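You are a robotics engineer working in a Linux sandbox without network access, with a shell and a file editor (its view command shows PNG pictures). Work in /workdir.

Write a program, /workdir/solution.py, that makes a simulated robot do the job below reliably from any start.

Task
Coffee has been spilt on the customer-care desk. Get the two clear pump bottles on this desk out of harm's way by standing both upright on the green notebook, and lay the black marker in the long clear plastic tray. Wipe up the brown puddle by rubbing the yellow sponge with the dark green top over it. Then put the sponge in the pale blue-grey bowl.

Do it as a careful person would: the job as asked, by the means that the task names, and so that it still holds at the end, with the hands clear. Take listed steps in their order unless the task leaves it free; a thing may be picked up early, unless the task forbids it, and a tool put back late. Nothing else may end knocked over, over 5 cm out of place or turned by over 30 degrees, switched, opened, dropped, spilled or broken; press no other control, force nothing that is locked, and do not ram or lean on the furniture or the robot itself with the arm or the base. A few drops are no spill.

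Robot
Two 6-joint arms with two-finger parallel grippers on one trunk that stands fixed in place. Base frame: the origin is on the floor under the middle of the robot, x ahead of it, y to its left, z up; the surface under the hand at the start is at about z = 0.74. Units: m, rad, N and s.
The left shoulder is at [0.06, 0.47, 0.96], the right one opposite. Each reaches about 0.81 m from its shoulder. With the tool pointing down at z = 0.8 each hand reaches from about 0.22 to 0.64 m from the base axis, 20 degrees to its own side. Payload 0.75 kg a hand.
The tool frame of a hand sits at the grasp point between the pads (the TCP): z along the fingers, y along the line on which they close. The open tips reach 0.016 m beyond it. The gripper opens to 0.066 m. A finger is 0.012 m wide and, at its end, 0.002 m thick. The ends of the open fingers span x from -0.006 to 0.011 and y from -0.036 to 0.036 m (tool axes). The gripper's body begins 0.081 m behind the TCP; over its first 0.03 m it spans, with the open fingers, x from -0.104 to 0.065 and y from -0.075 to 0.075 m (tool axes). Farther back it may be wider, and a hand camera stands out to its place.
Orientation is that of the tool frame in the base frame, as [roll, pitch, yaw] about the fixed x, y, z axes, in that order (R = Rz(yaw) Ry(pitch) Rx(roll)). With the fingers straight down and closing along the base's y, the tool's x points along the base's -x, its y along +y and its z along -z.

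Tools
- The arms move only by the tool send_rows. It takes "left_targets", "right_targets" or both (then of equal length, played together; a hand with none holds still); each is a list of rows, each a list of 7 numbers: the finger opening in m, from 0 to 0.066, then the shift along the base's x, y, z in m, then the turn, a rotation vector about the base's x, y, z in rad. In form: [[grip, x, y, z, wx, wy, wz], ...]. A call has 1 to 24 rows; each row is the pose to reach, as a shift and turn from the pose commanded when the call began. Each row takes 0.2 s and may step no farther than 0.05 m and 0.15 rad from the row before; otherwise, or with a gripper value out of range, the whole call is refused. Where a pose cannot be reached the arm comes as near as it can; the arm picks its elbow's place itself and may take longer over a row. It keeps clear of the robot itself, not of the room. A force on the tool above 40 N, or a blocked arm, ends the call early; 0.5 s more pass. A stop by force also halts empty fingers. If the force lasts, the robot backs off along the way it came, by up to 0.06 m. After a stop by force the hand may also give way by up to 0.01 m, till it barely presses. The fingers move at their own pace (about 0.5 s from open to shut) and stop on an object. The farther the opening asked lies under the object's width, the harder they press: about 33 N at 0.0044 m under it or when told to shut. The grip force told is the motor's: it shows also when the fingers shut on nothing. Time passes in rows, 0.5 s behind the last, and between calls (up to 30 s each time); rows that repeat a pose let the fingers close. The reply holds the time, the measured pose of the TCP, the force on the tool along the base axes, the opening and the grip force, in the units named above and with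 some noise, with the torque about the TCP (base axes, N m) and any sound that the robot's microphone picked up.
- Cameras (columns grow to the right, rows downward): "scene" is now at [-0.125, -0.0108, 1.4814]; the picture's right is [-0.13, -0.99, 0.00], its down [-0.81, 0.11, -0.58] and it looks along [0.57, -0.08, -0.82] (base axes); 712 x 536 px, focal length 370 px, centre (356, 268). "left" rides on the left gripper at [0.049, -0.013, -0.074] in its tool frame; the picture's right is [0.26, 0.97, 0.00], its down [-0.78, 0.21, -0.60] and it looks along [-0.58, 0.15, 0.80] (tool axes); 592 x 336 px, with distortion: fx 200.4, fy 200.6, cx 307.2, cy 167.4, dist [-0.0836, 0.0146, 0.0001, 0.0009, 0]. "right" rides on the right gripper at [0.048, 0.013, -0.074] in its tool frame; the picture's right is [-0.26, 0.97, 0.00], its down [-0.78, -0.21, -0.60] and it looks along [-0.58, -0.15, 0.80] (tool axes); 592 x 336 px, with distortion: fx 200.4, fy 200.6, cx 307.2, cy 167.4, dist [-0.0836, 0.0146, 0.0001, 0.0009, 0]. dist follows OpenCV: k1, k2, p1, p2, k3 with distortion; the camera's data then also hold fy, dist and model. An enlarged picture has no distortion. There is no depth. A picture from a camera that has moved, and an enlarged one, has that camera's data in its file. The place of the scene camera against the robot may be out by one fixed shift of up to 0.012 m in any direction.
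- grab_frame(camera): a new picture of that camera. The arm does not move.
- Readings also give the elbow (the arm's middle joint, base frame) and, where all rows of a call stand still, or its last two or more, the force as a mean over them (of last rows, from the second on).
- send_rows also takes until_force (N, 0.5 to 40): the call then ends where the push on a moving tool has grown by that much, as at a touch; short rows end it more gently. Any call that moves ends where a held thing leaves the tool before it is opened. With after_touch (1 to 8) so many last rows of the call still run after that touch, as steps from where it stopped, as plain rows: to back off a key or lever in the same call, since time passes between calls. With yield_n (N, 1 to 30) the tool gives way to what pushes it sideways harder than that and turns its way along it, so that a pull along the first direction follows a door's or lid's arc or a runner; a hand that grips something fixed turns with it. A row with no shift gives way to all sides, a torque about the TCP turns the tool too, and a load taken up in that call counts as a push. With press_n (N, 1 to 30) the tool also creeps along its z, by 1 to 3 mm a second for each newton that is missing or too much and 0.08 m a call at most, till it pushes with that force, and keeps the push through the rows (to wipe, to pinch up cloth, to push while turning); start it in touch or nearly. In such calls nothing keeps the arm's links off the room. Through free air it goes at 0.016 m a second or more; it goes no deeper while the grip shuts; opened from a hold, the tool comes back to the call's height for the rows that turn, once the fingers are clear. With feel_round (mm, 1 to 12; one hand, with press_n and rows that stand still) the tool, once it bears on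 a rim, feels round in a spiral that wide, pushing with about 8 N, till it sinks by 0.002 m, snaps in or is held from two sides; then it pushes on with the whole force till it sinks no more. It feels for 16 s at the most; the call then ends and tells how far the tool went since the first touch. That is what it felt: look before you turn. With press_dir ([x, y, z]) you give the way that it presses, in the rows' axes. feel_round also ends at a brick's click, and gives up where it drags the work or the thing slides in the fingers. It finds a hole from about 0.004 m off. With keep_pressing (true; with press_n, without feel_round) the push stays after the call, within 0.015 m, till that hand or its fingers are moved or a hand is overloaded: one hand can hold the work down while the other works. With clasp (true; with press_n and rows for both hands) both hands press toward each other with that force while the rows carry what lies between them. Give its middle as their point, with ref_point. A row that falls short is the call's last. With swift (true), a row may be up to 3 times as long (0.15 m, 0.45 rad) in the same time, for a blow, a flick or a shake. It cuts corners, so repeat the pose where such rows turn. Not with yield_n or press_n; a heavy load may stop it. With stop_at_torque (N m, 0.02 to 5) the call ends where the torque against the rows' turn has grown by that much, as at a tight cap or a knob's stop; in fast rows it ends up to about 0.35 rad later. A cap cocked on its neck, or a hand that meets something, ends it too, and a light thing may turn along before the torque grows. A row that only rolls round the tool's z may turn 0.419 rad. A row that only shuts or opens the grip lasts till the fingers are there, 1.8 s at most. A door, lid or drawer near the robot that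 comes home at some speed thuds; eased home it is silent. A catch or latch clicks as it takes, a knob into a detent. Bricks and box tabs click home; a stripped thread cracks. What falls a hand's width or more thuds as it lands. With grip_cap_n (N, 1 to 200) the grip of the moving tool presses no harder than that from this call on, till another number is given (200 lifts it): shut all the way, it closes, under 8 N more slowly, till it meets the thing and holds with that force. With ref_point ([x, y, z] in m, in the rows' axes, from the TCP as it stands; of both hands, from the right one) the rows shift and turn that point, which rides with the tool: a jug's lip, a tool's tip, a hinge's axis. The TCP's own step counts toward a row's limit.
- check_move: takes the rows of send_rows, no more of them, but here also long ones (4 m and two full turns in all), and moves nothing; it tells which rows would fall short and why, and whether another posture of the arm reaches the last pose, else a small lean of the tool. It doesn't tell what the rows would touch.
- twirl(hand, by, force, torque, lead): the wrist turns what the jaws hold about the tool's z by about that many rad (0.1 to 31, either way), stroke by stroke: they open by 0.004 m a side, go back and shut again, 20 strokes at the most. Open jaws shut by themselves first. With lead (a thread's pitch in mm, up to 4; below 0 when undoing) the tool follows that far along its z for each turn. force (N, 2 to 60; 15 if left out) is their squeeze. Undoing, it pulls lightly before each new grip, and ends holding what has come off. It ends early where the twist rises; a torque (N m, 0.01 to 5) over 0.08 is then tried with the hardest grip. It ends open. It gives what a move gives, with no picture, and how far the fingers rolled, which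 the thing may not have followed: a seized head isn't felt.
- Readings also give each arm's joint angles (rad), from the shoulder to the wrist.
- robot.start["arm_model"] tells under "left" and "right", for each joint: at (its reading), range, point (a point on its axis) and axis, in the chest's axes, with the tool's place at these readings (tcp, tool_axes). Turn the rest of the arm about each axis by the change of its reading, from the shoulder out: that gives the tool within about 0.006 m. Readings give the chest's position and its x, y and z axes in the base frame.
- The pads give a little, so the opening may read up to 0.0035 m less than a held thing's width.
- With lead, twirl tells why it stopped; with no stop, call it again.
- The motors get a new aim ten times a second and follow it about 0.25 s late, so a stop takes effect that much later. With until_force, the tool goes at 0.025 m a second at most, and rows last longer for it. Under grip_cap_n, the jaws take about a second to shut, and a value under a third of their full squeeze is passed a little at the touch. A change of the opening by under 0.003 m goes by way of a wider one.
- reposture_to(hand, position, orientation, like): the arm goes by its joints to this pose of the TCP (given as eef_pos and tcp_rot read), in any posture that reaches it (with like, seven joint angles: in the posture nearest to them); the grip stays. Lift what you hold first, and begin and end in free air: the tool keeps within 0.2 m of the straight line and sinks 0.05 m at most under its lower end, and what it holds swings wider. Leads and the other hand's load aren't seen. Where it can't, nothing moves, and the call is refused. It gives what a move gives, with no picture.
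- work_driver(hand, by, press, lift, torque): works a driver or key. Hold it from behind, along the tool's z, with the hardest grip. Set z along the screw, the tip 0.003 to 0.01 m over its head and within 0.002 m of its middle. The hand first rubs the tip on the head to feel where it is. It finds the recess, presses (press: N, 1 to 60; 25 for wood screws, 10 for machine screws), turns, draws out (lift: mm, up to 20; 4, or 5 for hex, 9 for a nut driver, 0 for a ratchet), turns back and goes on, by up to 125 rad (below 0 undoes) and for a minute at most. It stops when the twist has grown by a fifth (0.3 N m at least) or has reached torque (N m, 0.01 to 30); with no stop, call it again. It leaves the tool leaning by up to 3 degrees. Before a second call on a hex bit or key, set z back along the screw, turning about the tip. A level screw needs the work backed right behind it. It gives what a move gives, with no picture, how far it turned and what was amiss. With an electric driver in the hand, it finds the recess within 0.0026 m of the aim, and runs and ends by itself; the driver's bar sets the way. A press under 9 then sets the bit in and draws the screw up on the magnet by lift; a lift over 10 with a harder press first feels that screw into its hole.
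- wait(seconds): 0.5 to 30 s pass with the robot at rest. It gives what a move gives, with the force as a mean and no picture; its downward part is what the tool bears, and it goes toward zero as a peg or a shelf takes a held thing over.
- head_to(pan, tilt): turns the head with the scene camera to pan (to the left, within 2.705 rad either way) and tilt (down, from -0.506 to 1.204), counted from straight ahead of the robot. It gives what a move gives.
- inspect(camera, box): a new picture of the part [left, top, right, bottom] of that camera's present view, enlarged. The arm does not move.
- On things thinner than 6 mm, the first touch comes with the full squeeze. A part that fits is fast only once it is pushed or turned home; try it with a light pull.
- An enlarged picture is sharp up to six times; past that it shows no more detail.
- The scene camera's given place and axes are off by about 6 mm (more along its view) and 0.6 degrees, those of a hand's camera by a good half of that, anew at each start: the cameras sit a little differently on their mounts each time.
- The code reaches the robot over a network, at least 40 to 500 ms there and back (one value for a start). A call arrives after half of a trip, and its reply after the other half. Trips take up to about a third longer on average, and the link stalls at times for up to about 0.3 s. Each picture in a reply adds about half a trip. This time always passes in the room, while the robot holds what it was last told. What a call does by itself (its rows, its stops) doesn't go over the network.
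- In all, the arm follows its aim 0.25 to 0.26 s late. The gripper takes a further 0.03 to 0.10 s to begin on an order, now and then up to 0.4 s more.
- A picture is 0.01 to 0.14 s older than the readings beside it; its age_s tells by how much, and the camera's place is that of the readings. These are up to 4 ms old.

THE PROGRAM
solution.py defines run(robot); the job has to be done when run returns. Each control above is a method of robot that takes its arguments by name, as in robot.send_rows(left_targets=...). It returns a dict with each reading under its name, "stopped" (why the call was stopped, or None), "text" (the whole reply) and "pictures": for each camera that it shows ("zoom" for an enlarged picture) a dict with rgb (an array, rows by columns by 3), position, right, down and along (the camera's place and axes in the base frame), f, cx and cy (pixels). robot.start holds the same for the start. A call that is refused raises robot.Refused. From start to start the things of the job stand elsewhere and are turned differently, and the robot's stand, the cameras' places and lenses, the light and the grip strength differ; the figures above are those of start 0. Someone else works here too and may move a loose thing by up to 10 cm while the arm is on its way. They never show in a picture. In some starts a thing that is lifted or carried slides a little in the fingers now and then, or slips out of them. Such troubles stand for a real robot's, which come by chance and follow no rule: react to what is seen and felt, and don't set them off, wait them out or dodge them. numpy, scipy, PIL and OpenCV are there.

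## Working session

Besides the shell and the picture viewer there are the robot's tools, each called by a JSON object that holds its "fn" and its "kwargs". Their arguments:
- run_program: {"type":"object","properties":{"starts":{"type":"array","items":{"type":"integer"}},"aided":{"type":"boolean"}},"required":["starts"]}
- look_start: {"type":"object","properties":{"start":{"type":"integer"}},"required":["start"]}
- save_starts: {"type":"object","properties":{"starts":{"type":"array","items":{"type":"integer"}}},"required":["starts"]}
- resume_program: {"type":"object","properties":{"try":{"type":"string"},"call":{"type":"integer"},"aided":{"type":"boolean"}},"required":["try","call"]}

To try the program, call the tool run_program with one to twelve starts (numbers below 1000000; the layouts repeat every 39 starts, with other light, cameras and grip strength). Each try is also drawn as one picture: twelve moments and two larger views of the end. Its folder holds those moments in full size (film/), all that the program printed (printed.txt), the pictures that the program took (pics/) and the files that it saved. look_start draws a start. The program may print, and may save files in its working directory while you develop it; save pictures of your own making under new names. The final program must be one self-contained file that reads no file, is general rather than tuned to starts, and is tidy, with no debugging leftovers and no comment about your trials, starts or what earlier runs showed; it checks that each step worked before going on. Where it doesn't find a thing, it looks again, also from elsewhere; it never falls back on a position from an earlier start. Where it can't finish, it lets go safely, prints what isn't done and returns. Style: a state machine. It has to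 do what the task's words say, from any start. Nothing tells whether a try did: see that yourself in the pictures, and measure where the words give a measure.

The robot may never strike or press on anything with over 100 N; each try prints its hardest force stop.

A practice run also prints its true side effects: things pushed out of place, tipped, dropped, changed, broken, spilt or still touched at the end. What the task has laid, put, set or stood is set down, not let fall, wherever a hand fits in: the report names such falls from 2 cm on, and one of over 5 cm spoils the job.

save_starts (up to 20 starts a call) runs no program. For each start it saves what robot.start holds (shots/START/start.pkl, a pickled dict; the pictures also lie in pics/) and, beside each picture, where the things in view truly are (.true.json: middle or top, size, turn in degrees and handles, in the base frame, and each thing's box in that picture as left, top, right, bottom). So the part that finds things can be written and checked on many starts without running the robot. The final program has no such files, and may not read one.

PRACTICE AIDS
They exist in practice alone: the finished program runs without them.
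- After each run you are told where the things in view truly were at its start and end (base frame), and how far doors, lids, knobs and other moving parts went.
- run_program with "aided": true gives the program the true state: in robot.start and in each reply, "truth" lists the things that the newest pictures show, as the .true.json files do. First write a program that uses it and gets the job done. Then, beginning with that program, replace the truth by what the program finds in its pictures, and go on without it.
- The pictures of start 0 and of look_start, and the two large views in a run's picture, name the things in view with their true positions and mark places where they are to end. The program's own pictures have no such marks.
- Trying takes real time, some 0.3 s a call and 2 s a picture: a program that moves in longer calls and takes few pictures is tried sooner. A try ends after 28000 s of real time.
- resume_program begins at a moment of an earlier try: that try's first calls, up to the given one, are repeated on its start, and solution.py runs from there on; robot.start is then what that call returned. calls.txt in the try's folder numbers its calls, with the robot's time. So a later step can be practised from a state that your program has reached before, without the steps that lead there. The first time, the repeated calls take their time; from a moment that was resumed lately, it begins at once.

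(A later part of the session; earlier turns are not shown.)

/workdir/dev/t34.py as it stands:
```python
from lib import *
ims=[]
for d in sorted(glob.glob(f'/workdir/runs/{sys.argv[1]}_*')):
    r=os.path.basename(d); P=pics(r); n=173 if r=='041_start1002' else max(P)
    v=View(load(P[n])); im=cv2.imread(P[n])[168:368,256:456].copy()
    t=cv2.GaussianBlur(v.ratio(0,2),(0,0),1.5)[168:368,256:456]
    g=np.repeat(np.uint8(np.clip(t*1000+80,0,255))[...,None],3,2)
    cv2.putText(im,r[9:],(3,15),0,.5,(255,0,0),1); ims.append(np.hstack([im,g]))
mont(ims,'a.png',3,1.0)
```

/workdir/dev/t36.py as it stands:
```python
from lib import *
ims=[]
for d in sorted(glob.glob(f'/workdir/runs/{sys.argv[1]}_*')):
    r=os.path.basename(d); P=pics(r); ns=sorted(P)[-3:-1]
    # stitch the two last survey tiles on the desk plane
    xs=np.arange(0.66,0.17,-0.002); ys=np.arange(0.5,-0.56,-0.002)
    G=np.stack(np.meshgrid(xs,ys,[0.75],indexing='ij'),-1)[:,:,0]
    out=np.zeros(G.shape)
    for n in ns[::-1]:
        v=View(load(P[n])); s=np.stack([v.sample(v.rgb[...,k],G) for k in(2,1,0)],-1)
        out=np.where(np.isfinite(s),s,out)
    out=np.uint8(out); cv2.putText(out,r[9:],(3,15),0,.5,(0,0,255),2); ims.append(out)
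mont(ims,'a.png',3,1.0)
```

{"fn": "run_program", "kwargs": {"starts": [1072,1073,1074,1075,1076,1077,1078,1079,1080,1081,1082,1089], "aided": false}}

```text
start 1072: the program ran to its end; ended at 571 s after 280 calls; force stops 0; side effects: none; picture: runs/073_start1072/film.png
truly, at the start (base frame, m): front sanitizer bottle middle [0.467, -0.032, 0.835], turned -144.0 degrees; notebook middle [0.288, 0.099, 0.746], turned 21.0 degrees; back sanitizer bottle middle [0.624, -0.134, 0.831], turned -23.0 degrees; marker middle [0.43, -0.333, 0.749], turned -180.0 degrees; acrylic pen tray top [0.352, -0.43, 0.743], turned 180.0 degrees; sponge middle [0.251, -0.094, 0.756]; plastic bowl middle [0.293, -0.274, 0.768], turned 32.0 degrees; front sanitizer bottle pump middle [0.468, -0.028, 0.95], slid to -0.0 (shut 0.0, open 0.013); marker cap middle [0.429, -0.38, 0.75], turned -180.0 degrees; acrylic pen tray middle [0.352, -0.43, 0.764], turned 180.0 degrees; extension card middle [0.51, 0.16, 0.74], turned -94.0 degrees; back sanitizer bottle pump middle [0.628, -0.136, 0.942], slid to -0.0 (shut 0.0, open 0.013); control key middle [0.541, -0.434, 0.754], slid to 0.0 (shut 0.0, open 0.003); caps key middle [0.566, -0.406, 0.756], slid to 0.0 (shut 0.0, open 0.003); tab key middle [0.575, -0.389, 0.757], slid to 0.0 (shut 0.0, open 0.003); tick key middle [0.582, -0.37, 0.758], slid to 0.0 (shut 0.0, open 0.003)
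truly, at the end (base frame, m): front sanitizer bottle middle [0.259, 0.147, 0.848], turned -153.0 degrees; notebook middle [0.288, 0.099, 0.746], turned 21.0 degrees; back sanitizer bottle middle [0.345, 0.068, 0.844], turned 9.0 degrees; marker middle [0.368, -0.433, 0.753], turned 85.0 degrees; acrylic pen tray top [0.353, -0.433, 0.743], turned 177.0 degrees; sponge middle [0.295, -0.269, 0.76]; plastic bowl middle [0.296, -0.27, 0.768], turned 31.0 degrees; acrylic pen tray middle [0.353, -0.433, 0.764], turned 177.0 degrees; marker cap middle [0.321, -0.428, 0.754], turned 85.0 degrees; mug middle [0.54, 0.63, 0.787], turned 20.0 degrees; front sanitizer bottle pump middle [0.26, 0.151, 0.963], slid to -0.0 (shut 0.0, open 0.013); control key middle [0.541, -0.434, 0.754], slid to 0.0 (shut 0.0, open 0.003); function key middle [0.561, -0.448, 0.754], slid to 0.0 (shut 0.0, open 0.003); shift key middle [0.559, -0.424, 0.755], slid to 0.0 (shut 0.0, open 0.003); alt key middle [0.58, -0.461, 0.754], slid to 0.0 (shut 0.0, open 0.003); caps key middle [0.566, -0.406, 0.756], slid to 0.0 (shut 0.0, open 0.003)
truly, parts that move: front sanitizer bottle pump slides from 0 (shut) to 13 (open) mm: -0 at the start, -0 to -0 on the way, -0 at the end; back sanitizer bottle pump slides from 0 (shut) to 13 (open) mm: -0 at the start, -0 to -0 on the way, -0 at the end; control key slides from 0 (shut) to 3 (open) mm: 0 at the start, 0 to 0 on the way, 0 at the end; caps key slides from 0 (shut) to 3 (open) mm: 0 at the start, 0 to 0 on the way, 0 at the end; tab key slides from 0 (shut) to 3 (open) mm: 0 at the start, 0 to 0 on the way, 0 at the end; tick key slides from 0 (shut) to 3 (open) mm: 0 at the start, 0 to 0 on the way, 0 at the end; shift key slides from 0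 (shut) to 3 (open) mm: 0 at the start, 0 to 0 on the way, 0 at the end; function key slides from 0 (shut) to 3 (open) mm: 0 at the start, 0 to 0 on the way, 0 at the end
Setback in lift_sponge: the fingers do not hold the sponge well
Setback in fetch_sponge: the hand is held off its place
Setback in fetch_sponge: the hand is held off its place
The job is done.

start 1073: the program ran to its end; ended at 355 s after 183 calls; force stops 0; side effects: none; picture: runs/073_start1073/film.png
truly, at the start (base frame, m): front sanitizer bottle middle [0.581, -0.042, 0.835], turned 26.0 degrees; notebook middle [0.388, 0.156, 0.746], turned -123.0 degrees; back sanitizer bottle middle [0.664, -0.138, 0.831], turned -14.0 degrees; marker middle [0.53, -0.333, 0.749], turned -180.0 degrees; acrylic pen tray top [0.452, -0.43, 0.743], turned 180.0 degrees; sponge middle [0.367, -0.094, 0.756]; plastic bowl middle [0.396, -0.278, 0.768], turned 98.0 degrees; front sanitizer bottle pump middle [0.58, -0.046, 0.95], slid to -0.0 (shut 0.0, open 0.013); back sanitizer bottle pump middle [0.668, -0.139, 0.942], slid to -0.0 (shut 0.0, open 0.013); acrylic pen tray middle [0.452, -0.43, 0.764], turned 180.0 degrees; marker cap middle [0.529, -0.381, 0.75], turned -180.0 degrees; mug middle [0.64, 0.63, 0.787], turned 20.0 degrees; coaching phone mute key middle [0.709, 0.731, 0.801], slid to 0.0 (shut 0.0, open 0.002); coaching phone speaker key middle [0.691, 0.731, 0.78], slid to 0.0 (shut 0.0, open 0.002); coaching phone hold key middle [0.727, 0.731, 0.823], slid to 0.0 (shut 0.0, open 0.002); coaching phone nine key middle [0.703, 0.765, 0.795], slid to 0.0 (shut 0.0, open 0.002)
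truly, at the end (base frame, m): front sanitizer bottle middle [0.356, 0.187, 0.848], turned 53.0 degrees; notebook middle [0.388, 0.156, 0.746], turned -123.0 degrees; back sanitizer bottle middle [0.413, 0.108, 0.844], turned 15.0 degrees; marker middle [0.463, -0.432, 0.753], turned 93.0 degrees; acrylic pen tray top [0.452, -0.432, 0.743], turned -179.0 degrees; sponge middle [0.395, -0.275, 0.761]; plastic bowl middle [0.396, -0.277, 0.768], turned 98.0 degrees; marker cap middle [0.416, -0.434, 0.754], turned 93.0 degrees; front sanitizer bottle pump middle [0.357, 0.183, 0.963], slid to -0.0 (shut 0.0, open 0.013); acrylic pen tray middle [0.452, -0.432, 0.764], turned -179.0 degrees; back sanitizer bottle pump middle [0.417, 0.11, 0.955], slid to -0.0 (shut 0.0, open 0.013); mug middle [0.64, 0.63, 0.787], turned 20.0 degrees
truly, parts that move: front sanitizer bottle pump slides from 0 (shut) to 13 (open) mm: -0 at the start, -0 to -0 on the way, -0 at the end; back sanitizer bottle pump slides from 0 (shut) to 13 (open) mm: -0 at the start, -0 to -0 on the way, -0 at the end; coaching phone mute key slides from 0 (shut) to 2 (open) mm: 0 at the start, 0 to 0 on the way, 0 at the end; coaching phone speaker key slides from 0 (shut) to 2 (open) mm: 0 at the start, 0 to 0 on the way, 0 at the end; coaching phone hold key slides from 0 (shut) to 2 (open) mm: 0 at the start, 0 to 0 on the way, 0 at the end; coaching phone nine key slides from 0 (shut) to 2 (open) mm: 0 at the start, 0 to 0 on the way, 0 at the end; escape key slides from 0 (shut) to 3 (open) mm: 0 at the start, 0 to 0 on the way, 0 at the end; tick key slides from 0 (shut) to 3 (open) mm: 0 at the start, 0 to 0 on the way, 0 at the end
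The job is done.

start 1074: the program ran to its end; ended at 341 s after 178 calls; force stops 0; side effects: none; picture: runs/073_start1074/film.png
truly, at the start (base frame, m): front sanitizer bottle middle [0.505, -0.027, 0.835], turned 43.0 degrees; notebook middle [0.341, 0.166, 0.746], turned 76.0 degrees; back sanitizer bottle middle [0.533, -0.144, 0.831], turned -42.0 degrees; marker middle [0.43, -0.333, 0.749], turned -180.0 degrees; acrylic pen tray top [0.352, -0.43, 0.743], turned 180.0 degrees; sponge middle [0.253, -0.131, 0.756]; plastic bowl middle [0.29, -0.26, 0.768], turned 180.0 degrees; front sanitizer bottle pump middle [0.505, -0.031, 0.95], slid to -0.0 (shut 0.0, open 0.013); back sanitizer bottle pump middle [0.536, -0.147, 0.942], slid to -0.0 (shut 0.0, open 0.013); extension card middle [0.51, 0.16, 0.74], turned -94.0 degrees; marker cap middle [0.429, -0.38, 0.75], turned -180.0 degrees; acrylic pen tray middle [0.352, -0.43, 0.764], turned 180.0 degrees; tick key middle [0.582, -0.37, 0.758], slid to 0.0 (shut 0.0, open 0.003); tab key middle [0.575, -0.389, 0.757], slid to 0.0 (shut 0.0, open 0.003); escape key middle [0.594, -0.352, 0.759], slid to 0.0 (shut 0.0, open 0.003); control key middle [0.541, -0.434, 0.754], slid to 0.0 (shut 0.0, open 0.003)
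truly, at the end (base frame, m): front sanitizer bottle middle [0.391, 0.166, 0.848], turned 49.0 degrees; notebook middle [0.341, 0.166, 0.746], turned 76.0 degrees; back sanitizer bottle middle [0.29, 0.171, 0.844], turned -6.0 degrees; marker middle [0.362, -0.433, 0.753], turned 91.0 degrees; acrylic pen tray top [0.352, -0.431, 0.743], turned -180.0 degrees; sponge middle [0.292, -0.269, 0.76]; plastic bowl middle [0.292, -0.269, 0.768], turned -179.0 degrees; acrylic pen tray middle [0.352, -0.431, 0.764], turned -180.0 degrees; marker cap middle [0.314, -0.433, 0.754], turned 91.0 degrees; back sanitizer bottle pump middle [0.294, 0.171, 0.955], slid to -0.0 (shut 0.0, open 0.013); mug middle [0.54, 0.63, 0.787], turned 20.0 degrees; front sanitizer bottle pump middle [0.391, 0.162, 0.963], slid to -0.0 (shut 0.0, open 0.013); control key middle [0.541, -0.434, 0.754], slid to 0.0 (shut 0.0, open 0.003); function key middle [0.561, -0.448, 0.754], slid to 0.0 (shut 0.0, open 0.003); shift key middle [0.559, -0.424, 0.755], slid to 0.0 (shut 0.0, open 0.003); alt key middle [0.58, -0.461, 0.754], slid to 0.0 (shut 0.0, open 0.003)
truly, parts that move: front sanitizer bottle pump slides from 0 (shut) to 13 (open) mm: -0 at the start, -0 to -0 on the way, -0 at the end; back sanitizer bottle pump slides from 0 (shut) to 13 (open) mm: -0 at the start, -0 to -0 on the way, -0 at the end; tick key slides from 0 (shut) to 3 (open) mm: 0 at the start, 0 to 0 on the way, 0 at the end; tab key slides from 0 (shut) to 3 (open) mm: 0 at the start, 0 to 0 on the way, 0 at the end; escape key slides from 0 (shut) to 3 (open) mm: 0 at the start, 0 to 0 on the way, 0 at the end; control key slides from 0 (shut) to 3 (open) mm: 0 at the start, 0 to 0 on the way, 0 at the end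; function key slides from 0 (shut) to 3 (open) mm: 0 at the start, 0 to 0 on the way, 0 at the end; shift key slides from 0 (shut) to 3 (open) mm: 0 at the start, 0 to 0 on the way, 0 at the end
The job is done.

start 1075: the program ran to its end; ended at 385 s after 191 calls; force stops 0; side effects: none; picture: runs/073_start1075/film.png
truly, at the start (base frame, m): front sanitizer bottle middle [0.513, 0.009, 0.835], turned 3.0 degrees; notebook middle [0.337, 0.21, 0.746], turned -57.0 degrees; back sanitizer bottle middle [0.62, -0.063, 0.831], turned -11.0 degrees; marker middle [0.48, -0.283, 0.749], turned -180.0 degrees; acrylic pen tray top [0.402, -0.38, 0.743], turned 180.0 degrees; sponge middle [0.314, -0.034, 0.756]; plastic bowl middle [0.35, -0.222, 0.768], turned 80.0 degrees; front sanitizer bottle pump middle [0.51, 0.006, 0.95], slid to -0.0 (shut 0.0, open 0.013); mug middle [0.59, 0.68, 0.787], turned 20.0 degrees; back sanitizer bottle pump middle [0.624, -0.064, 0.942], slid to -0.0 (shut 0.0, open 0.013); acrylic pen tray middle [0.402, -0.38, 0.764], turned 180.0 degrees; marker cap middle [0.479, -0.331, 0.75], turned -180.0 degrees; coaching phone speaker key middle [0.641, 0.781, 0.78], slid to 0.0 (shut 0.0, open 0.002); coaching phone mute key middle [0.659, 0.781, 0.801], slid to 0.0 (shut 0.0, open 0.002); coaching phone hold key middle [0.677, 0.781, 0.823], slid to 0.0 (shut 0.0, open 0.002); coaching phone hash key middle [0.641, 0.815, 0.78], slid to 0.0 (shut 0.0, open 0.002)
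truly, at the end (base frame, m): front sanitizer bottle middle [0.377, 0.234, 0.848], turned 13.0 degrees; notebook middle [0.337, 0.21, 0.746], turned -57.0 degrees; back sanitizer bottle middle [0.308, 0.177, 0.844], turned 22.0 degrees; marker middle [0.412, -0.384, 0.753], turned 88.0 degrees; acrylic pen tray top [0.404, -0.384, 0.743], turned 177.0 degrees; sponge middle [0.351, -0.224, 0.76]; plastic bowl middle [0.352, -0.225, 0.768], turned 81.0 degrees; front sanitizer bottle pump middle [0.374, 0.231, 0.963], slid to -0.0 (shut 0.0, open 0.013); marker cap middle [0.365, -0.382, 0.754], turned 88.0 degrees; acrylic pen tray middle [0.404, -0.384, 0.764], turned 177.0 degrees; back sanitizer bottle pump middle [0.312, 0.179, 0.955], slid to -0.0 (shut 0.0, open 0.013); mug middle [0.59, 0.68, 0.787], turned 20.0 degrees; control key middle [0.591, -0.384, 0.754], slid to 0.0 (shut 0.0, open 0.003); ticket card middle [0.57, 0.37, 0.74], turned -87.0 degrees; function key middle [0.611, -0.398, 0.754], slid to 0.0 (shut 0.0, open 0.003)
truly, parts that move: front sanitizer bottle pump slides from 0 (shut) to 13 (open) mm: -0 at the start, -0 to -0 on the way, -0 at the end; back sanitizer bottle pump slides from 0 (shut) to 13 (open) mm: -0 at the start, -0 to -0 on the way, -0 at the end; coaching phone speaker key slides from 0 (shut) to 2 (open) mm: 0 at the start, 0 to 0 on the way, 0 at the end; coaching phone mute key slides from 0 (shut) to 2 (open) mm: 0 at the start, 0 to 0 on the way, 0 at the end; coaching phone hold key slides from 0 (shut) to 2 (open) mm: 0 at the start, 0 to 0 on the way, 0 at the end; coaching phone hash key slides from 0 (shut) to 2 (open) mm: 0 at the start, 0 to 0 on the way, 0 at the end; control key slides from 0 (shut)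 to 3 (open) mm: 0 at the start, 0 to 0 on the way, 0 at the end; tick key slides from 0 (shut) to 3 (open) mm: 0 at the start, 0 to 0 on the way, 0 at the end
The job is done.

start 1076: the program ran to its end; ended at 369 s after 180 calls; force stops 0; side effects: none; picture: runs/073_start1076/film.png
truly, at the start (base frame, m): front sanitizer bottle middle [0.511, -0.046, 0.835], turned 4.0 degrees; notebook middle [0.327, 0.077, 0.746], turned 61.0 degrees; back sanitizer bottle middle [0.603, -0.113, 0.831], turned 117.0 degrees; marker middle [0.48, -0.333, 0.749], turned -180.0 degrees; acrylic pen tray top [0.402, -0.43, 0.743], turned 180.0 degrees; sponge middle [0.309, -0.108, 0.756]; plastic bowl middle [0.327, -0.274, 0.768], turned -105.0 degrees; acrylic pen tray middle [0.402, -0.43, 0.764], turned 180.0 degrees; marker cap middle [0.479, -0.381, 0.75], turned -180.0 degrees; mug middle [0.59, 0.63, 0.787], turned 20.0 degrees; control key middle [0.591, -0.434, 0.754], slid to 0.0 (shut 0.0, open 0.003); shift key middle [0.609, -0.424, 0.755], slid to 0.0 (shut 0.0, open 0.003); coaching phone speaker key middle [0.641, 0.731, 0.78], slid to 0.0 (shut 0.0, open 0.002); caps key middle [0.616, -0.406, 0.756], slid to 0.0 (shut 0.0, open 0.003); coaching phone mute key middle [0.659, 0.731, 0.801], slid to 0.0 (shut 0.0, open 0.002); function key middle [0.611, -0.448, 0.754], slid to 0.0 (shut 0.0, open 0.003)
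truly, at the end (base frame, m): front sanitizer bottle middle [0.291, 0.122, 0.848], turned 29.0 degrees; notebook middle [0.327, 0.077, 0.746], turned 61.0 degrees; back sanitizer bottle middle [0.377, 0.065, 0.844], turned 143.0 degrees; marker middle [0.41, -0.435, 0.753], turned 91.0 degrees; acrylic pen tray top [0.403, -0.434, 0.743], turned 180.0 degrees; sponge middle [0.327, -0.275, 0.76]; plastic bowl middle [0.327, -0.275, 0.768], turned -105.0 degrees; marker cap middle [0.363, -0.435, 0.754], turned 91.0 degrees; acrylic pen tray middle [0.403, -0.434, 0.764], turned 180.0 degrees; mug middle [0.59, 0.63, 0.787], turned 20.0 degrees; control key middle [0.591, -0.434, 0.754], slid to 0.0 (shut 0.0, open 0.003); front sanitizer bottle pump middle [0.29, 0.118, 0.963], slid to -0.0 (shut 0.0, open 0.013); function key middle [0.611, -0.448, 0.754], slid to 0.0 (shut 0.0, open 0.003); shift key middle [0.609, -0.424, 0.755], slid to 0.0 (shut 0.0, open 0.003); caps key middle [0.616, -0.406, 0.756], slid to 0.0 (shut 0.0, open 0.003); alt key middle [0.63, -0.461, 0.754], slid to 0.0 (shut 0.0, open 0.003)
truly, parts that move: control key slides from 0 (shut) to 3 (open) mm: 0 at the start, 0 to 0 on the way, 0 at the end; shift key slides from 0 (shut) to 3 (open) mm: 0 at the start, 0 to 0 on the way, 0 at the end; coaching phone speaker key slides from 0 (shut) to 2 (open) mm: 0 at the start, 0 to 0 on the way, 0 at the end; caps key slides from 0 (shut) to 3 (open) mm: 0 at the start, 0 to 0 on the way, 0 at the end; coaching phone mute key slides from 0 (shut) to 2 (open) mm: 0 at the start, 0 to 0 on the way, 0 at the end; function key slides from 0 (shut) to 3 (open) mm: 0 at the start, 0 to 0 on the way, 0 at the end; tab key slides from 0 (shut)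 to 3 (open) mm: 0 at the start, 0 to 0 on the way, 0 at the end; tick key slides from 0 (shut) to 3 (open) mm: 0 at the start, 0 to 0 on the way, 0 at the end
The job is done.

start 1077: the program ran to its end; ended at 337 s after 184 calls; force stops 0; side effects: none; picture: runs/073_start1077/film.png
truly, at the start (base frame, m): front sanitizer bottle middle [0.552, 0.028, 0.835], turned 41.0 degrees; notebook middle [0.327, 0.18, 0.746], turned 62.0 degrees; back sanitizer bottle middle [0.572, -0.152, 0.831], turned -164.0 degrees; marker middle [0.48, -0.233, 0.749], turned -180.0 degrees; acrylic pen tray top [0.402, -0.33, 0.743], turned 180.0 degrees; sponge middle [0.262, -0.004, 0.756]; plastic bowl middle [0.34, -0.16, 0.768], turned 180.0 degrees; front sanitizer bottle pump middle [0.552, 0.024, 0.95], slid to -0.0 (shut 0.0, open 0.013); back sanitizer bottle pump middle [0.568, -0.154, 0.942], slid to -0.0 (shut 0.0, open 0.013); acrylic pen tray middle [0.402, -0.33, 0.764], turned 180.0 degrees; marker cap middle [0.479, -0.281, 0.75], turned -180.0 degrees; extension card middle [0.56, 0.26, 0.74], turned -94.0 degrees; control key middle [0.591, -0.334, 0.754], slid to 0.0 (shut 0.0, open 0.003); tick key middle [0.632, -0.27, 0.758], slid to 0.0 (shut 0.0, open 0.003); tab key middle [0.625, -0.289, 0.757], slid to 0.0 (shut 0.0, open 0.003); caps key middle [0.616, -0.306, 0.756], slid to 0.0 (shut 0.0, open 0.003)
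truly, at the end (base frame, m): front sanitizer bottle middle [0.3, 0.214, 0.848], turned 36.0 degrees; notebook middle [0.327, 0.18, 0.746], turned 62.0 degrees; back sanitizer bottle middle [0.347, 0.135, 0.844], turned -132.0 degrees; marker middle [0.409, -0.33, 0.753], turned 95.0 degrees; acrylic pen tray top [0.402, -0.33, 0.743], turned -180.0 degrees; sponge middle [0.344, -0.164, 0.762]; plastic bowl middle [0.341, -0.159, 0.768], turned 180.0 degrees; front sanitizer bottle pump middle [0.3, 0.21, 0.963], slid to -0.0 (shut 0.0, open 0.013); marker cap middle [0.362, -0.333, 0.754], turned 95.0 degrees; acrylic pen tray middle [0.402, -0.33, 0.764], turned -180.0 degrees; back sanitizer bottle pump middle [0.345, 0.132, 0.955], slid to -0.0 (shut 0.0, open 0.013); ticket card middle [0.57, 0.42, 0.74], turned -87.0 degrees; mug middle [0.59, 0.73, 0.787], turned 20.0 degrees
truly, parts that move: front sanitizer bottle pump slides from 0 (shut) to 13 (open) mm: -0 at the start, -0 to -0 on the way, -0 at the end; back sanitizer bottle pump slides from 0 (shut) to 13 (open) mm: -0 at the start, -0 to -0 on the way, -0 at the end; control key slides from 0 (shut) to 3 (open) mm: 0 at the start, 0 to 0 on the way, 0 at the end; tick key slides from 0 (shut) to 3 (open) mm: 0 at the start, 0 to 0 on the way, 0 at the end; tab key slides from 0 (shut) to 3 (open) mm: 0 at the start, 0 to 0 on the way, 0 at the end; caps key slides from 0 (shut) to 3 (open) mm: 0 at the start, 0 to 0 on the way, 0 at the end; escape key slides from 0 (shut) to 3 (open) mm: 0 at the start, 0 to 0 on the way, 0 at the end; one key slides from 0 (shut) to 3 (open) mm: 0 at the start, 0 to 0 on the way, 0 at the end
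The job is done.

start 1078: the program ran to its end; ended at 334 s after 172 calls; force stops 0; side effects: none; picture: runs/073_start1078/film.png
truly, at the start (base frame, m): front sanitizer bottle middle [0.554, 0.021, 0.835], turned 177.0 degrees; notebook middle [0.331, 0.202, 0.746], turned -58.0 degrees; back sanitizer bottle middle [0.565, -0.065, 0.831], turned 23.0 degrees; marker middle [0.48, -0.233, 0.749], turned -180.0 degrees; acrylic pen tray top [0.402, -0.33, 0.743], turned 180.0 degrees; sponge middle [0.278, -0.011, 0.756]; plastic bowl middle [0.34, -0.16, 0.768], turned 180.0 degrees; back sanitizer bottle pump middle [0.569, -0.063, 0.942], slid to -0.0 (shut 0.0, open 0.013); front sanitizer bottle pump middle [0.557, 0.024, 0.95], slid to -0.0 (shut 0.0, open 0.013); mug middle [0.59, 0.73, 0.787], turned 20.0 degrees; acrylic pen tray middle [0.402, -0.33, 0.764], turned 180.0 degrees; marker cap middle [0.479, -0.281, 0.75], turned -180.0 degrees; coaching phone speaker key middle [0.641, 0.831, 0.78], slid to 0.0 (shut 0.0, open 0.002); coaching phone mute key middle [0.659, 0.831, 0.801], slid to 0.0 (shut 0.0, open 0.002); coaching phone hold key middle [0.677, 0.831, 0.823], slid to 0.0 (shut 0.0, open 0.002); coaching phone hash key middle [0.641, 0.865, 0.78], slid to 0.0 (shut 0.0, open 0.002)
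truly, at the end (base frame, m): front sanitizer bottle middle [0.363, 0.236, 0.848], turned -178.0 degrees; notebook middle [0.331, 0.202, 0.746], turned -58.0 degrees; back sanitizer bottle middle [0.293, 0.165, 0.844], turned 54.0 degrees; marker middle [0.413, -0.334, 0.753], turned 92.0 degrees; acrylic pen tray top [0.402, -0.332, 0.743], turned -180.0 degrees; sponge middle [0.34, -0.158, 0.76]; plastic bowl middle [0.34, -0.158, 0.768], turned 180.0 degrees; front sanitizer bottle pump middle [0.366, 0.239, 0.963], slid to -0.0 (shut 0.0, open 0.013); marker cap middle [0.366, -0.335, 0.754], turned 92.0 degrees; back sanitizer bottle pump middle [0.295, 0.169, 0.955], slid to -0.0 (shut 0.0, open 0.013); acrylic pen tray middle [0.402, -0.332, 0.764], turned -180.0 degrees; ticket card middle [0.57, 0.42, 0.74], turned -87.0 degrees; mug middle [0.59, 0.73, 0.787], turned 20.0 degrees
truly, parts that move: back sanitizer bottle pump slides from 0 (shut) to 13 (open) mm: -0 at the start, -0 to -0 on the way, -0 at the end; front sanitizer bottle pump slides from 0 (shut) to 13 (open) mm: -0 at the start, -0 to -0 on the way, -0 at the end; coaching phone speaker key slides from 0 (shut) to 2 (open) mm: 0 at the start, 0 to 0 on the way, 0 at the end; coaching phone mute key slides from 0 (shut) to 2 (open) mm: 0 at the start, 0 to 0 on the way, 0 at the end; coaching phone hold key slides from 0 (shut) to 2 (open) mm: 0 at the start, 0 to 0 on the way, 0 at the end; coaching phone hash key slides from 0 (shut) to 2 (open) mm: 0 at the start, 0 to 0 on the way, 0 at the end; control key slides from 0 (shut) to 3 (open) mm: 0 at the start, 0 to 0 on the way, 0 at the end; tick key slides from 0 (shut) to 3 (open) mm: 0 at the start, 0 to 0 on the way, 0 at the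 end
The job is done.

start 1079: the program ran to its end; ended at 344 s after 186 calls; force stops 0; side effects: none; picture: runs/073_start1079/film.png
truly, at the start (base frame, m): front sanitizer bottle middle [0.54, 0.081, 0.835], turned 63.0 degrees; notebook middle [0.402, 0.33, 0.746], turned -164.0 degrees; back sanitizer bottle middle [0.63, 0.054, 0.831], turned -74.0 degrees; marker middle [0.48, -0.183, 0.749], turned -180.0 degrees; acrylic pen tray top [0.402, -0.28, 0.743], turned 180.0 degrees; sponge middle [0.31, 0.092, 0.756]; plastic bowl middle [0.356, -0.106, 0.768], turned -12.0 degrees; front sanitizer bottle pump middle [0.541, 0.077, 0.95], slid to -0.0 (shut 0.0, open 0.013); back sanitizer bottle pump middle [0.631, 0.05, 0.942], slid to -0.0 (shut 0.0, open 0.013); acrylic pen tray middle [0.402, -0.28, 0.764], turned 180.0 degrees; marker cap middle [0.479, -0.231, 0.75], turned -180.0 degrees; extension card middle [0.56, 0.31, 0.74], turned -94.0 degrees
truly, at the end (base frame, m): front sanitizer bottle middle [0.387, 0.274, 0.848], turned 72.0 degrees; notebook middle [0.402, 0.33, 0.746], turned -164.0 degrees; back sanitizer bottle middle [0.402, 0.389, 0.844], turned -52.0 degrees; marker middle [0.409, -0.287, 0.753], turned 94.0 degrees; acrylic pen tray top [0.401, -0.286, 0.743], turned -178.0 degrees; sponge middle [0.347, -0.124, 0.762]; plastic bowl middle [0.347, -0.12, 0.768], turned -11.0 degrees; back sanitizer bottle pump middle [0.405, 0.386, 0.955], slid to -0.0 (shut 0.0, open 0.013); front sanitizer bottle pump middle [0.389, 0.27, 0.963], slid to -0.0 (shut 0.0, open 0.013); marker cap middle [0.362, -0.289, 0.754], turned 94.0 degrees; acrylic pen tray middle [0.401, -0.286, 0.764], turned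 -178.0 degrees; ticket card middle [0.57, 0.47, 0.74], turned -87.0 degrees
truly, parts that move: front sanitizer bottle pump slides from 0 (shut) to 13 (open) mm: -0 at the start, -0 to -0 on the way, -0 at the end; back sanitizer bottle pump slides from 0 (shut) to 13 (open) mm: -0 at the start, -0 to -0 on the way, -0 at the end; tick key slides from 0 (shut) to 3 (open) mm: 0 at the start, 0 to 0 on the way, 0 at the end; escape key slides from 0 (shut) to 3 (open) mm: 0 at the start, 0 to 0 on the way, 0 at the end; tab key slides from 0 (shut) to 3 (open) mm: 0 at the start, 0 to 0 on the way, 0 at the end; one key slides from 0 (shut) to 3 (open) mm: 0 at the start, 0 to 0 on the way, 0 at the end; caps key slides from 0 (shut) to 3 (open) mm: 0 at the start, 0 to 0 on the way, 0 at the end; function two key slides from 0 (shut) to 3 (open) mm: 0 at the start, 0 to 0 on the way, 0 at the end
The job is done.

start 1080: the program ran to its end; ended at 374 s after 184 calls; force stops 0; side effects: none; picture: runs/073_start1080/film.png
truly, at the start (base frame, m): front sanitizer bottle middle [0.564, 0.069, 0.835], turned 179.0 degrees; notebook middle [0.353, 0.266, 0.746], turned 177.0 degrees; back sanitizer bottle middle [0.61, -0.05, 0.831], turned 81.0 degrees; marker middle [0.53, -0.233, 0.749], turned -180.0 degrees; acrylic pen tray top [0.453, -0.33, 0.743], turned -180.0 degrees; sponge middle [0.339, 0.007, 0.756]; plastic bowl middle [0.384, -0.172, 0.768], turned 105.0 degrees; back sanitizer bottle pump middle [0.61, -0.046, 0.942], slid to -0.0 (shut 0.0, open 0.013); front sanitizer bottle pump middle [0.567, 0.072, 0.95], slid to -0.0 (shut 0.0, open 0.013); mug middle [0.64, 0.73, 0.787], turned 20.0 degrees; acrylic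 pen tray middle [0.453, -0.33, 0.764], turned -180.0 degrees; marker cap middle [0.529, -0.28, 0.75], turned -180.0 degrees; coaching phone speaker key middle [0.691, 0.831, 0.78], slid to 0.0 (shut 0.0, open 0.002); coaching phone mute key middle [0.708, 0.831, 0.801], slid to 0.0 (shut 0.0, open 0.002)
truly, at the end (base frame, m): front sanitizer bottle middle [0.358, 0.315, 0.848], turned -170.0 degrees; notebook middle [0.353, 0.266, 0.746], turned 177.0 degrees; back sanitizer bottle middle [0.336, 0.227, 0.844], turned 112.0 degrees; marker middle [0.462, -0.334, 0.753], turned 92.0 degrees; acrylic pen tray top [0.452, -0.332, 0.743], turned -179.0 degrees; sponge middle [0.382, -0.169, 0.761]; plastic bowl middle [0.383, -0.17, 0.768], turned 106.0 degrees; front sanitizer bottle pump middle [0.361, 0.318, 0.963], slid to -0.0 (shut 0.0, open 0.013); back sanitizer bottle pump middle [0.334, 0.231, 0.955], slid to -0.0 (shut 0.0, open 0.013); marker cap middle [0.414, -0.335, 0.754], turned 92.0 degrees; acrylic pen tray middle [0.452, -0.332, 0.764], turned -179.0 degrees
truly, parts that move: back sanitizer bottle pump slides from 0 (shut) to 13 (open) mm: -0 at the start, -0 to -0 on the way, -0 at the end; front sanitizer bottle pump slides from 0 (shut) to 13 (open) mm: -0 at the start, -0 to -0 on the way, -0 at the end; coaching phone speaker key slides from 0 (shut) to 2 (open) mm: 0 at the start, 0 to 0 on the way, 0 at the end; coaching phone mute key slides from 0 (shut) to 2 (open) mm: 0 at the start, 0 to 0 on the way, 0 at the end; escape key slides from 0 (shut) to 3 (open) mm: 0 at the start, 0 to 0 on the way, 0 at the end; tick key slides from 0 (shut) to 3 (open) mm: 0 at the start, 0 to 0 on the way, 0 at the end; tab key slides from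 0 (shut) to 3 (open) mm: 0 at the start, 0 to 0 on the way, 0 at the end; caps key slides from 0 (shut) to 3 (open) mm: 0 at the start, 0 to 0 on the way, 0 at the end
The job is done.

start 1081: the program ran to its end; ended at 365 s after 186 calls; force stops 0; side effects: none; picture: runs/073_start1081/film.png
truly, at the start (base frame, m): front sanitizer bottle middle [0.484, -0.028, 0.835], turned -77.0 degrees; notebook middle [0.328, 0.139, 0.746], turned -1.0 degrees; back sanitizer bottle middle [0.622, -0.067, 0.831], turned -6.0 degrees; marker middle [0.43, -0.333, 0.749], turned -180.0 degrees; acrylic pen tray top [0.353, -0.43, 0.743], turned -180.0 degrees; sponge middle [0.267, -0.071, 0.756]; plastic bowl middle [0.29, -0.26, 0.768], turned -180.0 degrees; front sanitizer bottle pump middle [0.48, -0.026, 0.95], slid to -0.0 (shut 0.0, open 0.013); acrylic pen tray middle [0.353, -0.43, 0.764], turned -180.0 degrees; marker cap middle [0.429, -0.38, 0.75], turned -180.0 degrees; back sanitizer bottle pump middle [0.626, -0.067, 0.942], slid to -0.0 (shut 0.0, open 0.013); control key middle [0.541, -0.434, 0.754], slid to 0.0 (shut 0.0, open 0.003); caps key middle [0.566, -0.406, 0.756], slid to 0.0 (shut 0.0, open 0.003); shift key middle [0.56, -0.424, 0.755], slid to 0.0 (shut 0.0, open 0.003); tab key middle [0.575, -0.388, 0.757], slid to 0.0 (shut 0.0, open 0.003); tick key middle [0.582, -0.37, 0.758], slid to 0.0 (shut 0.0, open 0.003)
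truly, at the end (base frame, m): front sanitizer bottle middle [0.341, 0.188, 0.848], turned -73.0 degrees; notebook middle [0.328, 0.139, 0.746], turned -1.0 degrees; back sanitizer bottle middle [0.316, 0.089, 0.844], turned 23.0 degrees; marker middle [0.355, -0.433, 0.753], turned 93.0 degrees; acrylic pen tray top [0.352, -0.432, 0.743], turned -178.0 degrees; sponge middle [0.285, -0.262, 0.761]; plastic bowl middle [0.283, -0.259, 0.768], turned 179.0 degrees; acrylic pen tray middle [0.352, -0.432, 0.764], turned -178.0 degrees; marker cap middle [0.307, -0.435, 0.754], turned 93.0 degrees; front sanitizer bottle pump middle [0.338, 0.19, 0.963], slid to -0.0 (shut 0.0, open 0.013); mug middle [0.54, 0.63, 0.787], turned 20.0 degrees; control key middle [0.541, -0.434, 0.754], slid to 0.0 (shut 0.0, open 0.003); function key middle [0.561, -0.448, 0.754], slid to 0.0 (shut 0.0, open 0.003); shift key middle [0.56, -0.424, 0.755], slid to 0.0 (shut 0.0, open 0.003); alt key middle [0.58, -0.461, 0.754], slid to 0.0 (shut 0.0, open 0.003); caps key middle [0.566, -0.406, 0.756], slid to 0.0 (shut 0.0, open 0.003)
truly, parts that move: front sanitizer bottle pump slides from 0 (shut) to 13 (open) mm: -0 at the start, -0 to -0 on the way, -0 at the end; back sanitizer bottle pump slides from 0 (shut) to 13 (open) mm: -0 at the start, -0 to -0 on the way, -0 at the end; control key slides from 0 (shut) to 3 (open) mm: 0 at the start, 0 to 0 on the way, 0 at the end; caps key slides from 0 (shut) to 3 (open) mm: 0 at the start, 0 to 0 on the way, 0 at the end; shift key slides from 0 (shut) to 3 (open) mm: 0 at the start, 0 to 0 on the way, 0 at the end; tab key slides from 0 (shut) to 3 (open) mm: 0 at the start, 0 to 0 on the way, 0 at the end; tick key slides from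 0 (shut) to 3 (open) mm: 0 at the start, 0 to 0 on the way, 0 at the end; function key slides from 0 (shut) to 3 (open) mm: 0 at the start, 0 to 0 on the way, 0 at the end
The job is done.

start 1082: the program ran to its end; ended at 331 s after 174 calls; force stops 0; side effects: none; picture: runs/073_start1082/film.png
truly, at the start (base frame, m): front sanitizer bottle middle [0.366, 0.398, 0.835], turned 164.0 degrees; notebook middle [0.202, 0.321, 0.746], turned -35.0 degrees; back sanitizer bottle middle [0.574, 0.409, 0.831], turned -80.0 degrees; marker middle [0.539, 0.139, 0.749], turned -135.0 degrees; acrylic pen tray top [0.554, 0.016, 0.743], turned -135.0 degrees; sponge middle [0.269, 0.184, 0.756]; plastic bowl middle [0.399, 0.093, 0.768], turned -68.0 degrees; front sanitizer bottle pump middle [0.369, 0.4, 0.95], slid to -0.0 (shut 0.0, open 0.013); back sanitizer bottle pump middle [0.575, 0.405, 0.942], slid to -0.0 (shut 0.0, open 0.013); extension card middle [0.247, 0.544, 0.74], turned -49.0 degrees; acrylic pen tray middle [0.554, 0.016, 0.764], turned -135.0 degrees; marker cap middle [0.572, 0.105, 0.75], turned -135.0 degrees; plastic fork middle [0.67, 0.3, 0.744], turned -176.0 degrees; ticket card middle [0.141, 0.665, 0.74], turned -42.0 degrees; pencil middle [0.227, 0.735, 0.743], turned -135.0 degrees
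truly, at the end (base frame, m): front sanitizer bottle middle [0.221, 0.282, 0.848], turned 128.0 degrees; notebook middle [0.202, 0.321, 0.746], turned -35.0 degrees; back sanitizer bottle middle [0.22, 0.364, 0.844], turned -98.0 degrees; marker middle [0.558, -0.003, 0.754], turned 134.0 degrees; sponge middle [0.403, 0.085, 0.761]; plastic bowl middle [0.402, 0.09, 0.768], turned -71.0 degrees; back sanitizer bottle pump middle [0.219, 0.36, 0.955], slid to -0.0 (shut 0.0, open 0.013); front sanitizer bottle pump middle [0.225, 0.281, 0.963], slid to -0.0 (shut 0.0, open 0.013); extension card middle [0.247, 0.544, 0.74], turned -49.0 degrees; pencil middle [0.227, 0.735, 0.743], turned -135.0 degrees; pencil middle [0.255, 0.757, 0.743], turned -137.0 degrees; pencil middle [0.283, 0.779, 0.743], turned -140.0 degrees
truly, parts that move: front sanitizer bottle pump slides from 0 (shut) to 13 (open) mm: -0 at the start, -0 to -0 on the way, -0 at the end; back sanitizer bottle pump slides from 0 (shut) to 13 (open) mm: -0 at the start, -0 to -0 on the way, -0 at the end; escape key slides from 0 (shut) to 3 (open) mm: 0 at the start, 0 to 0 on the way, 0 at the end; tick key slides from 0 (shut) to 3 (open) mm: 0 at the start, 0 to 0 on the way, 0 at the end; one key slides from 0 (shut) to 3 (open) mm: 0 at the start, 0 to 0 on the way, 0 at the end; function one key slides from 0 (shut) to 3 (open) mm: 0 at the start, 0 to 0 on the way, 0 at the end; tab key slides from 0 (shut) to 3 (open) mm: 0 at the start, 0 to 0 on the way, 0 at the end; caps key slides from 0 (shut) to 3 (open) mm: 0 at the start, 0 to 0 on the way, 0 at the end
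The job is done.

start 1089: the program ran to its end; ended at 467 s after 215 calls; force stops 0; side effects: none; picture: runs/073_start1089/film.png
truly, at the start (base frame, m): front sanitizer bottle middle [0.547, 0.309, 0.835], turned 172.0 degrees; notebook middle [0.341, 0.455, 0.746], turned -122.0 degrees; back sanitizer bottle middle [0.644, 0.239, 0.831], turned 161.0 degrees; marker middle [0.48, 0.017, 0.749], turned -180.0 degrees; acrylic pen tray top [0.402, -0.08, 0.743], turned 180.0 degrees; sponge middle [0.281, 0.262, 0.756]; plastic bowl middle [0.34, 0.07, 0.768], turned 59.0 degrees; acrylic pen tray middle [0.402, -0.08, 0.764], turned 180.0 degrees; marker cap middle [0.479, -0.031, 0.75], turned -180.0 degrees; front sanitizer bottle pump middle [0.55, 0.311, 0.95], slid to -0.0 (shut 0.0, open 0.013); control key middle [0.591, -0.084, 0.754], slid to 0.0 (shut 0.0, open 0.003); shift key middle [0.61, -0.074, 0.755], slid to 0.0 (shut 0.0, open 0.003); caps key middle [0.616, -0.056, 0.756], slid to 0.0 (shut 0.0, open 0.003); tab key middle [0.625, -0.039, 0.757], slid to 0.0 (shut 0.0, open 0.003); function key middle [0.611, -0.098, 0.754], slid to 0.0 (shut 0.0, open 0.003); tick key middle [0.632, -0.02, 0.758], slid to 0.0 (shut 0.0, open 0.003)
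truly, at the end (base frame, m): front sanitizer bottle middle [0.39, 0.448, 0.848], turned -173.0 degrees; notebook middle [0.341, 0.455, 0.746], turned -122.0 degrees; back sanitizer bottle middle [0.283, 0.465, 0.844], turned 180.0 degrees; marker middle [0.406, -0.085, 0.753], turned 88.0 degrees; acrylic pen tray top [0.401, -0.084, 0.743], turned -178.0 degrees; sponge middle [0.34, 0.07, 0.76]; plastic bowl middle [0.34, 0.071, 0.768], turned 59.0 degrees; back sanitizer bottle pump middle [0.279, 0.465, 0.955], slid to -0.0 (shut 0.0, open 0.013); front sanitizer bottle pump middle [0.393, 0.451, 0.963], slid to -0.0 (shut 0.0, open 0.013); chair left armrest middle [0.545, -0.604, 0.752], slid to 0.065 (shut 0.0, open 0.07); extension card middle [0.56, 0.51, 0.74], turned -94.0 degrees; ticket card middle [0.57, 0.67, 0.74], turned -87.0 degrees
truly, parts that move: front sanitizer bottle pump slides from 0 (shut) to 13 (open) mm: -0 at the start, -0 to -0 on the way, -0 at the end; control key slides from 0 (shut) to 3 (open) mm: 0 at the start, 0 to 0 on the way, 0 at the end; shift key slides from 0 (shut) to 3 (open) mm: 0 at the start, 0 to 0 on the way, 0 at the end; caps key slides from 0 (shut) to 3 (open) mm: 0 at the start, 0 to 0 on the way, 0 at the end; tab key slides from 0 (shut) to 3 (open) mm: 0 at the start, 0 to 0 on the way, 0 at the end; function key slides from 0 (shut) to 3 (open) mm: 0 at the start, 0 to 0 on the way, 0 at the end; tick key slides from 0 (shut) to 3 (open) mm: 0 at the start, 0 to 0 on the way, 0 at the end; chair left armrest slides from 0 (shut) to 70 (open) mm: 65 at the start, 65 to 65 on the way, 65 at the end
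Setback in lay_marker: the fingers do not hold the marker well
The job is done.
```

```bash
cd /workdir/dev; python t36.py 073; cp a.png b.png; python t34.py 073
```

```text
(no output)
```

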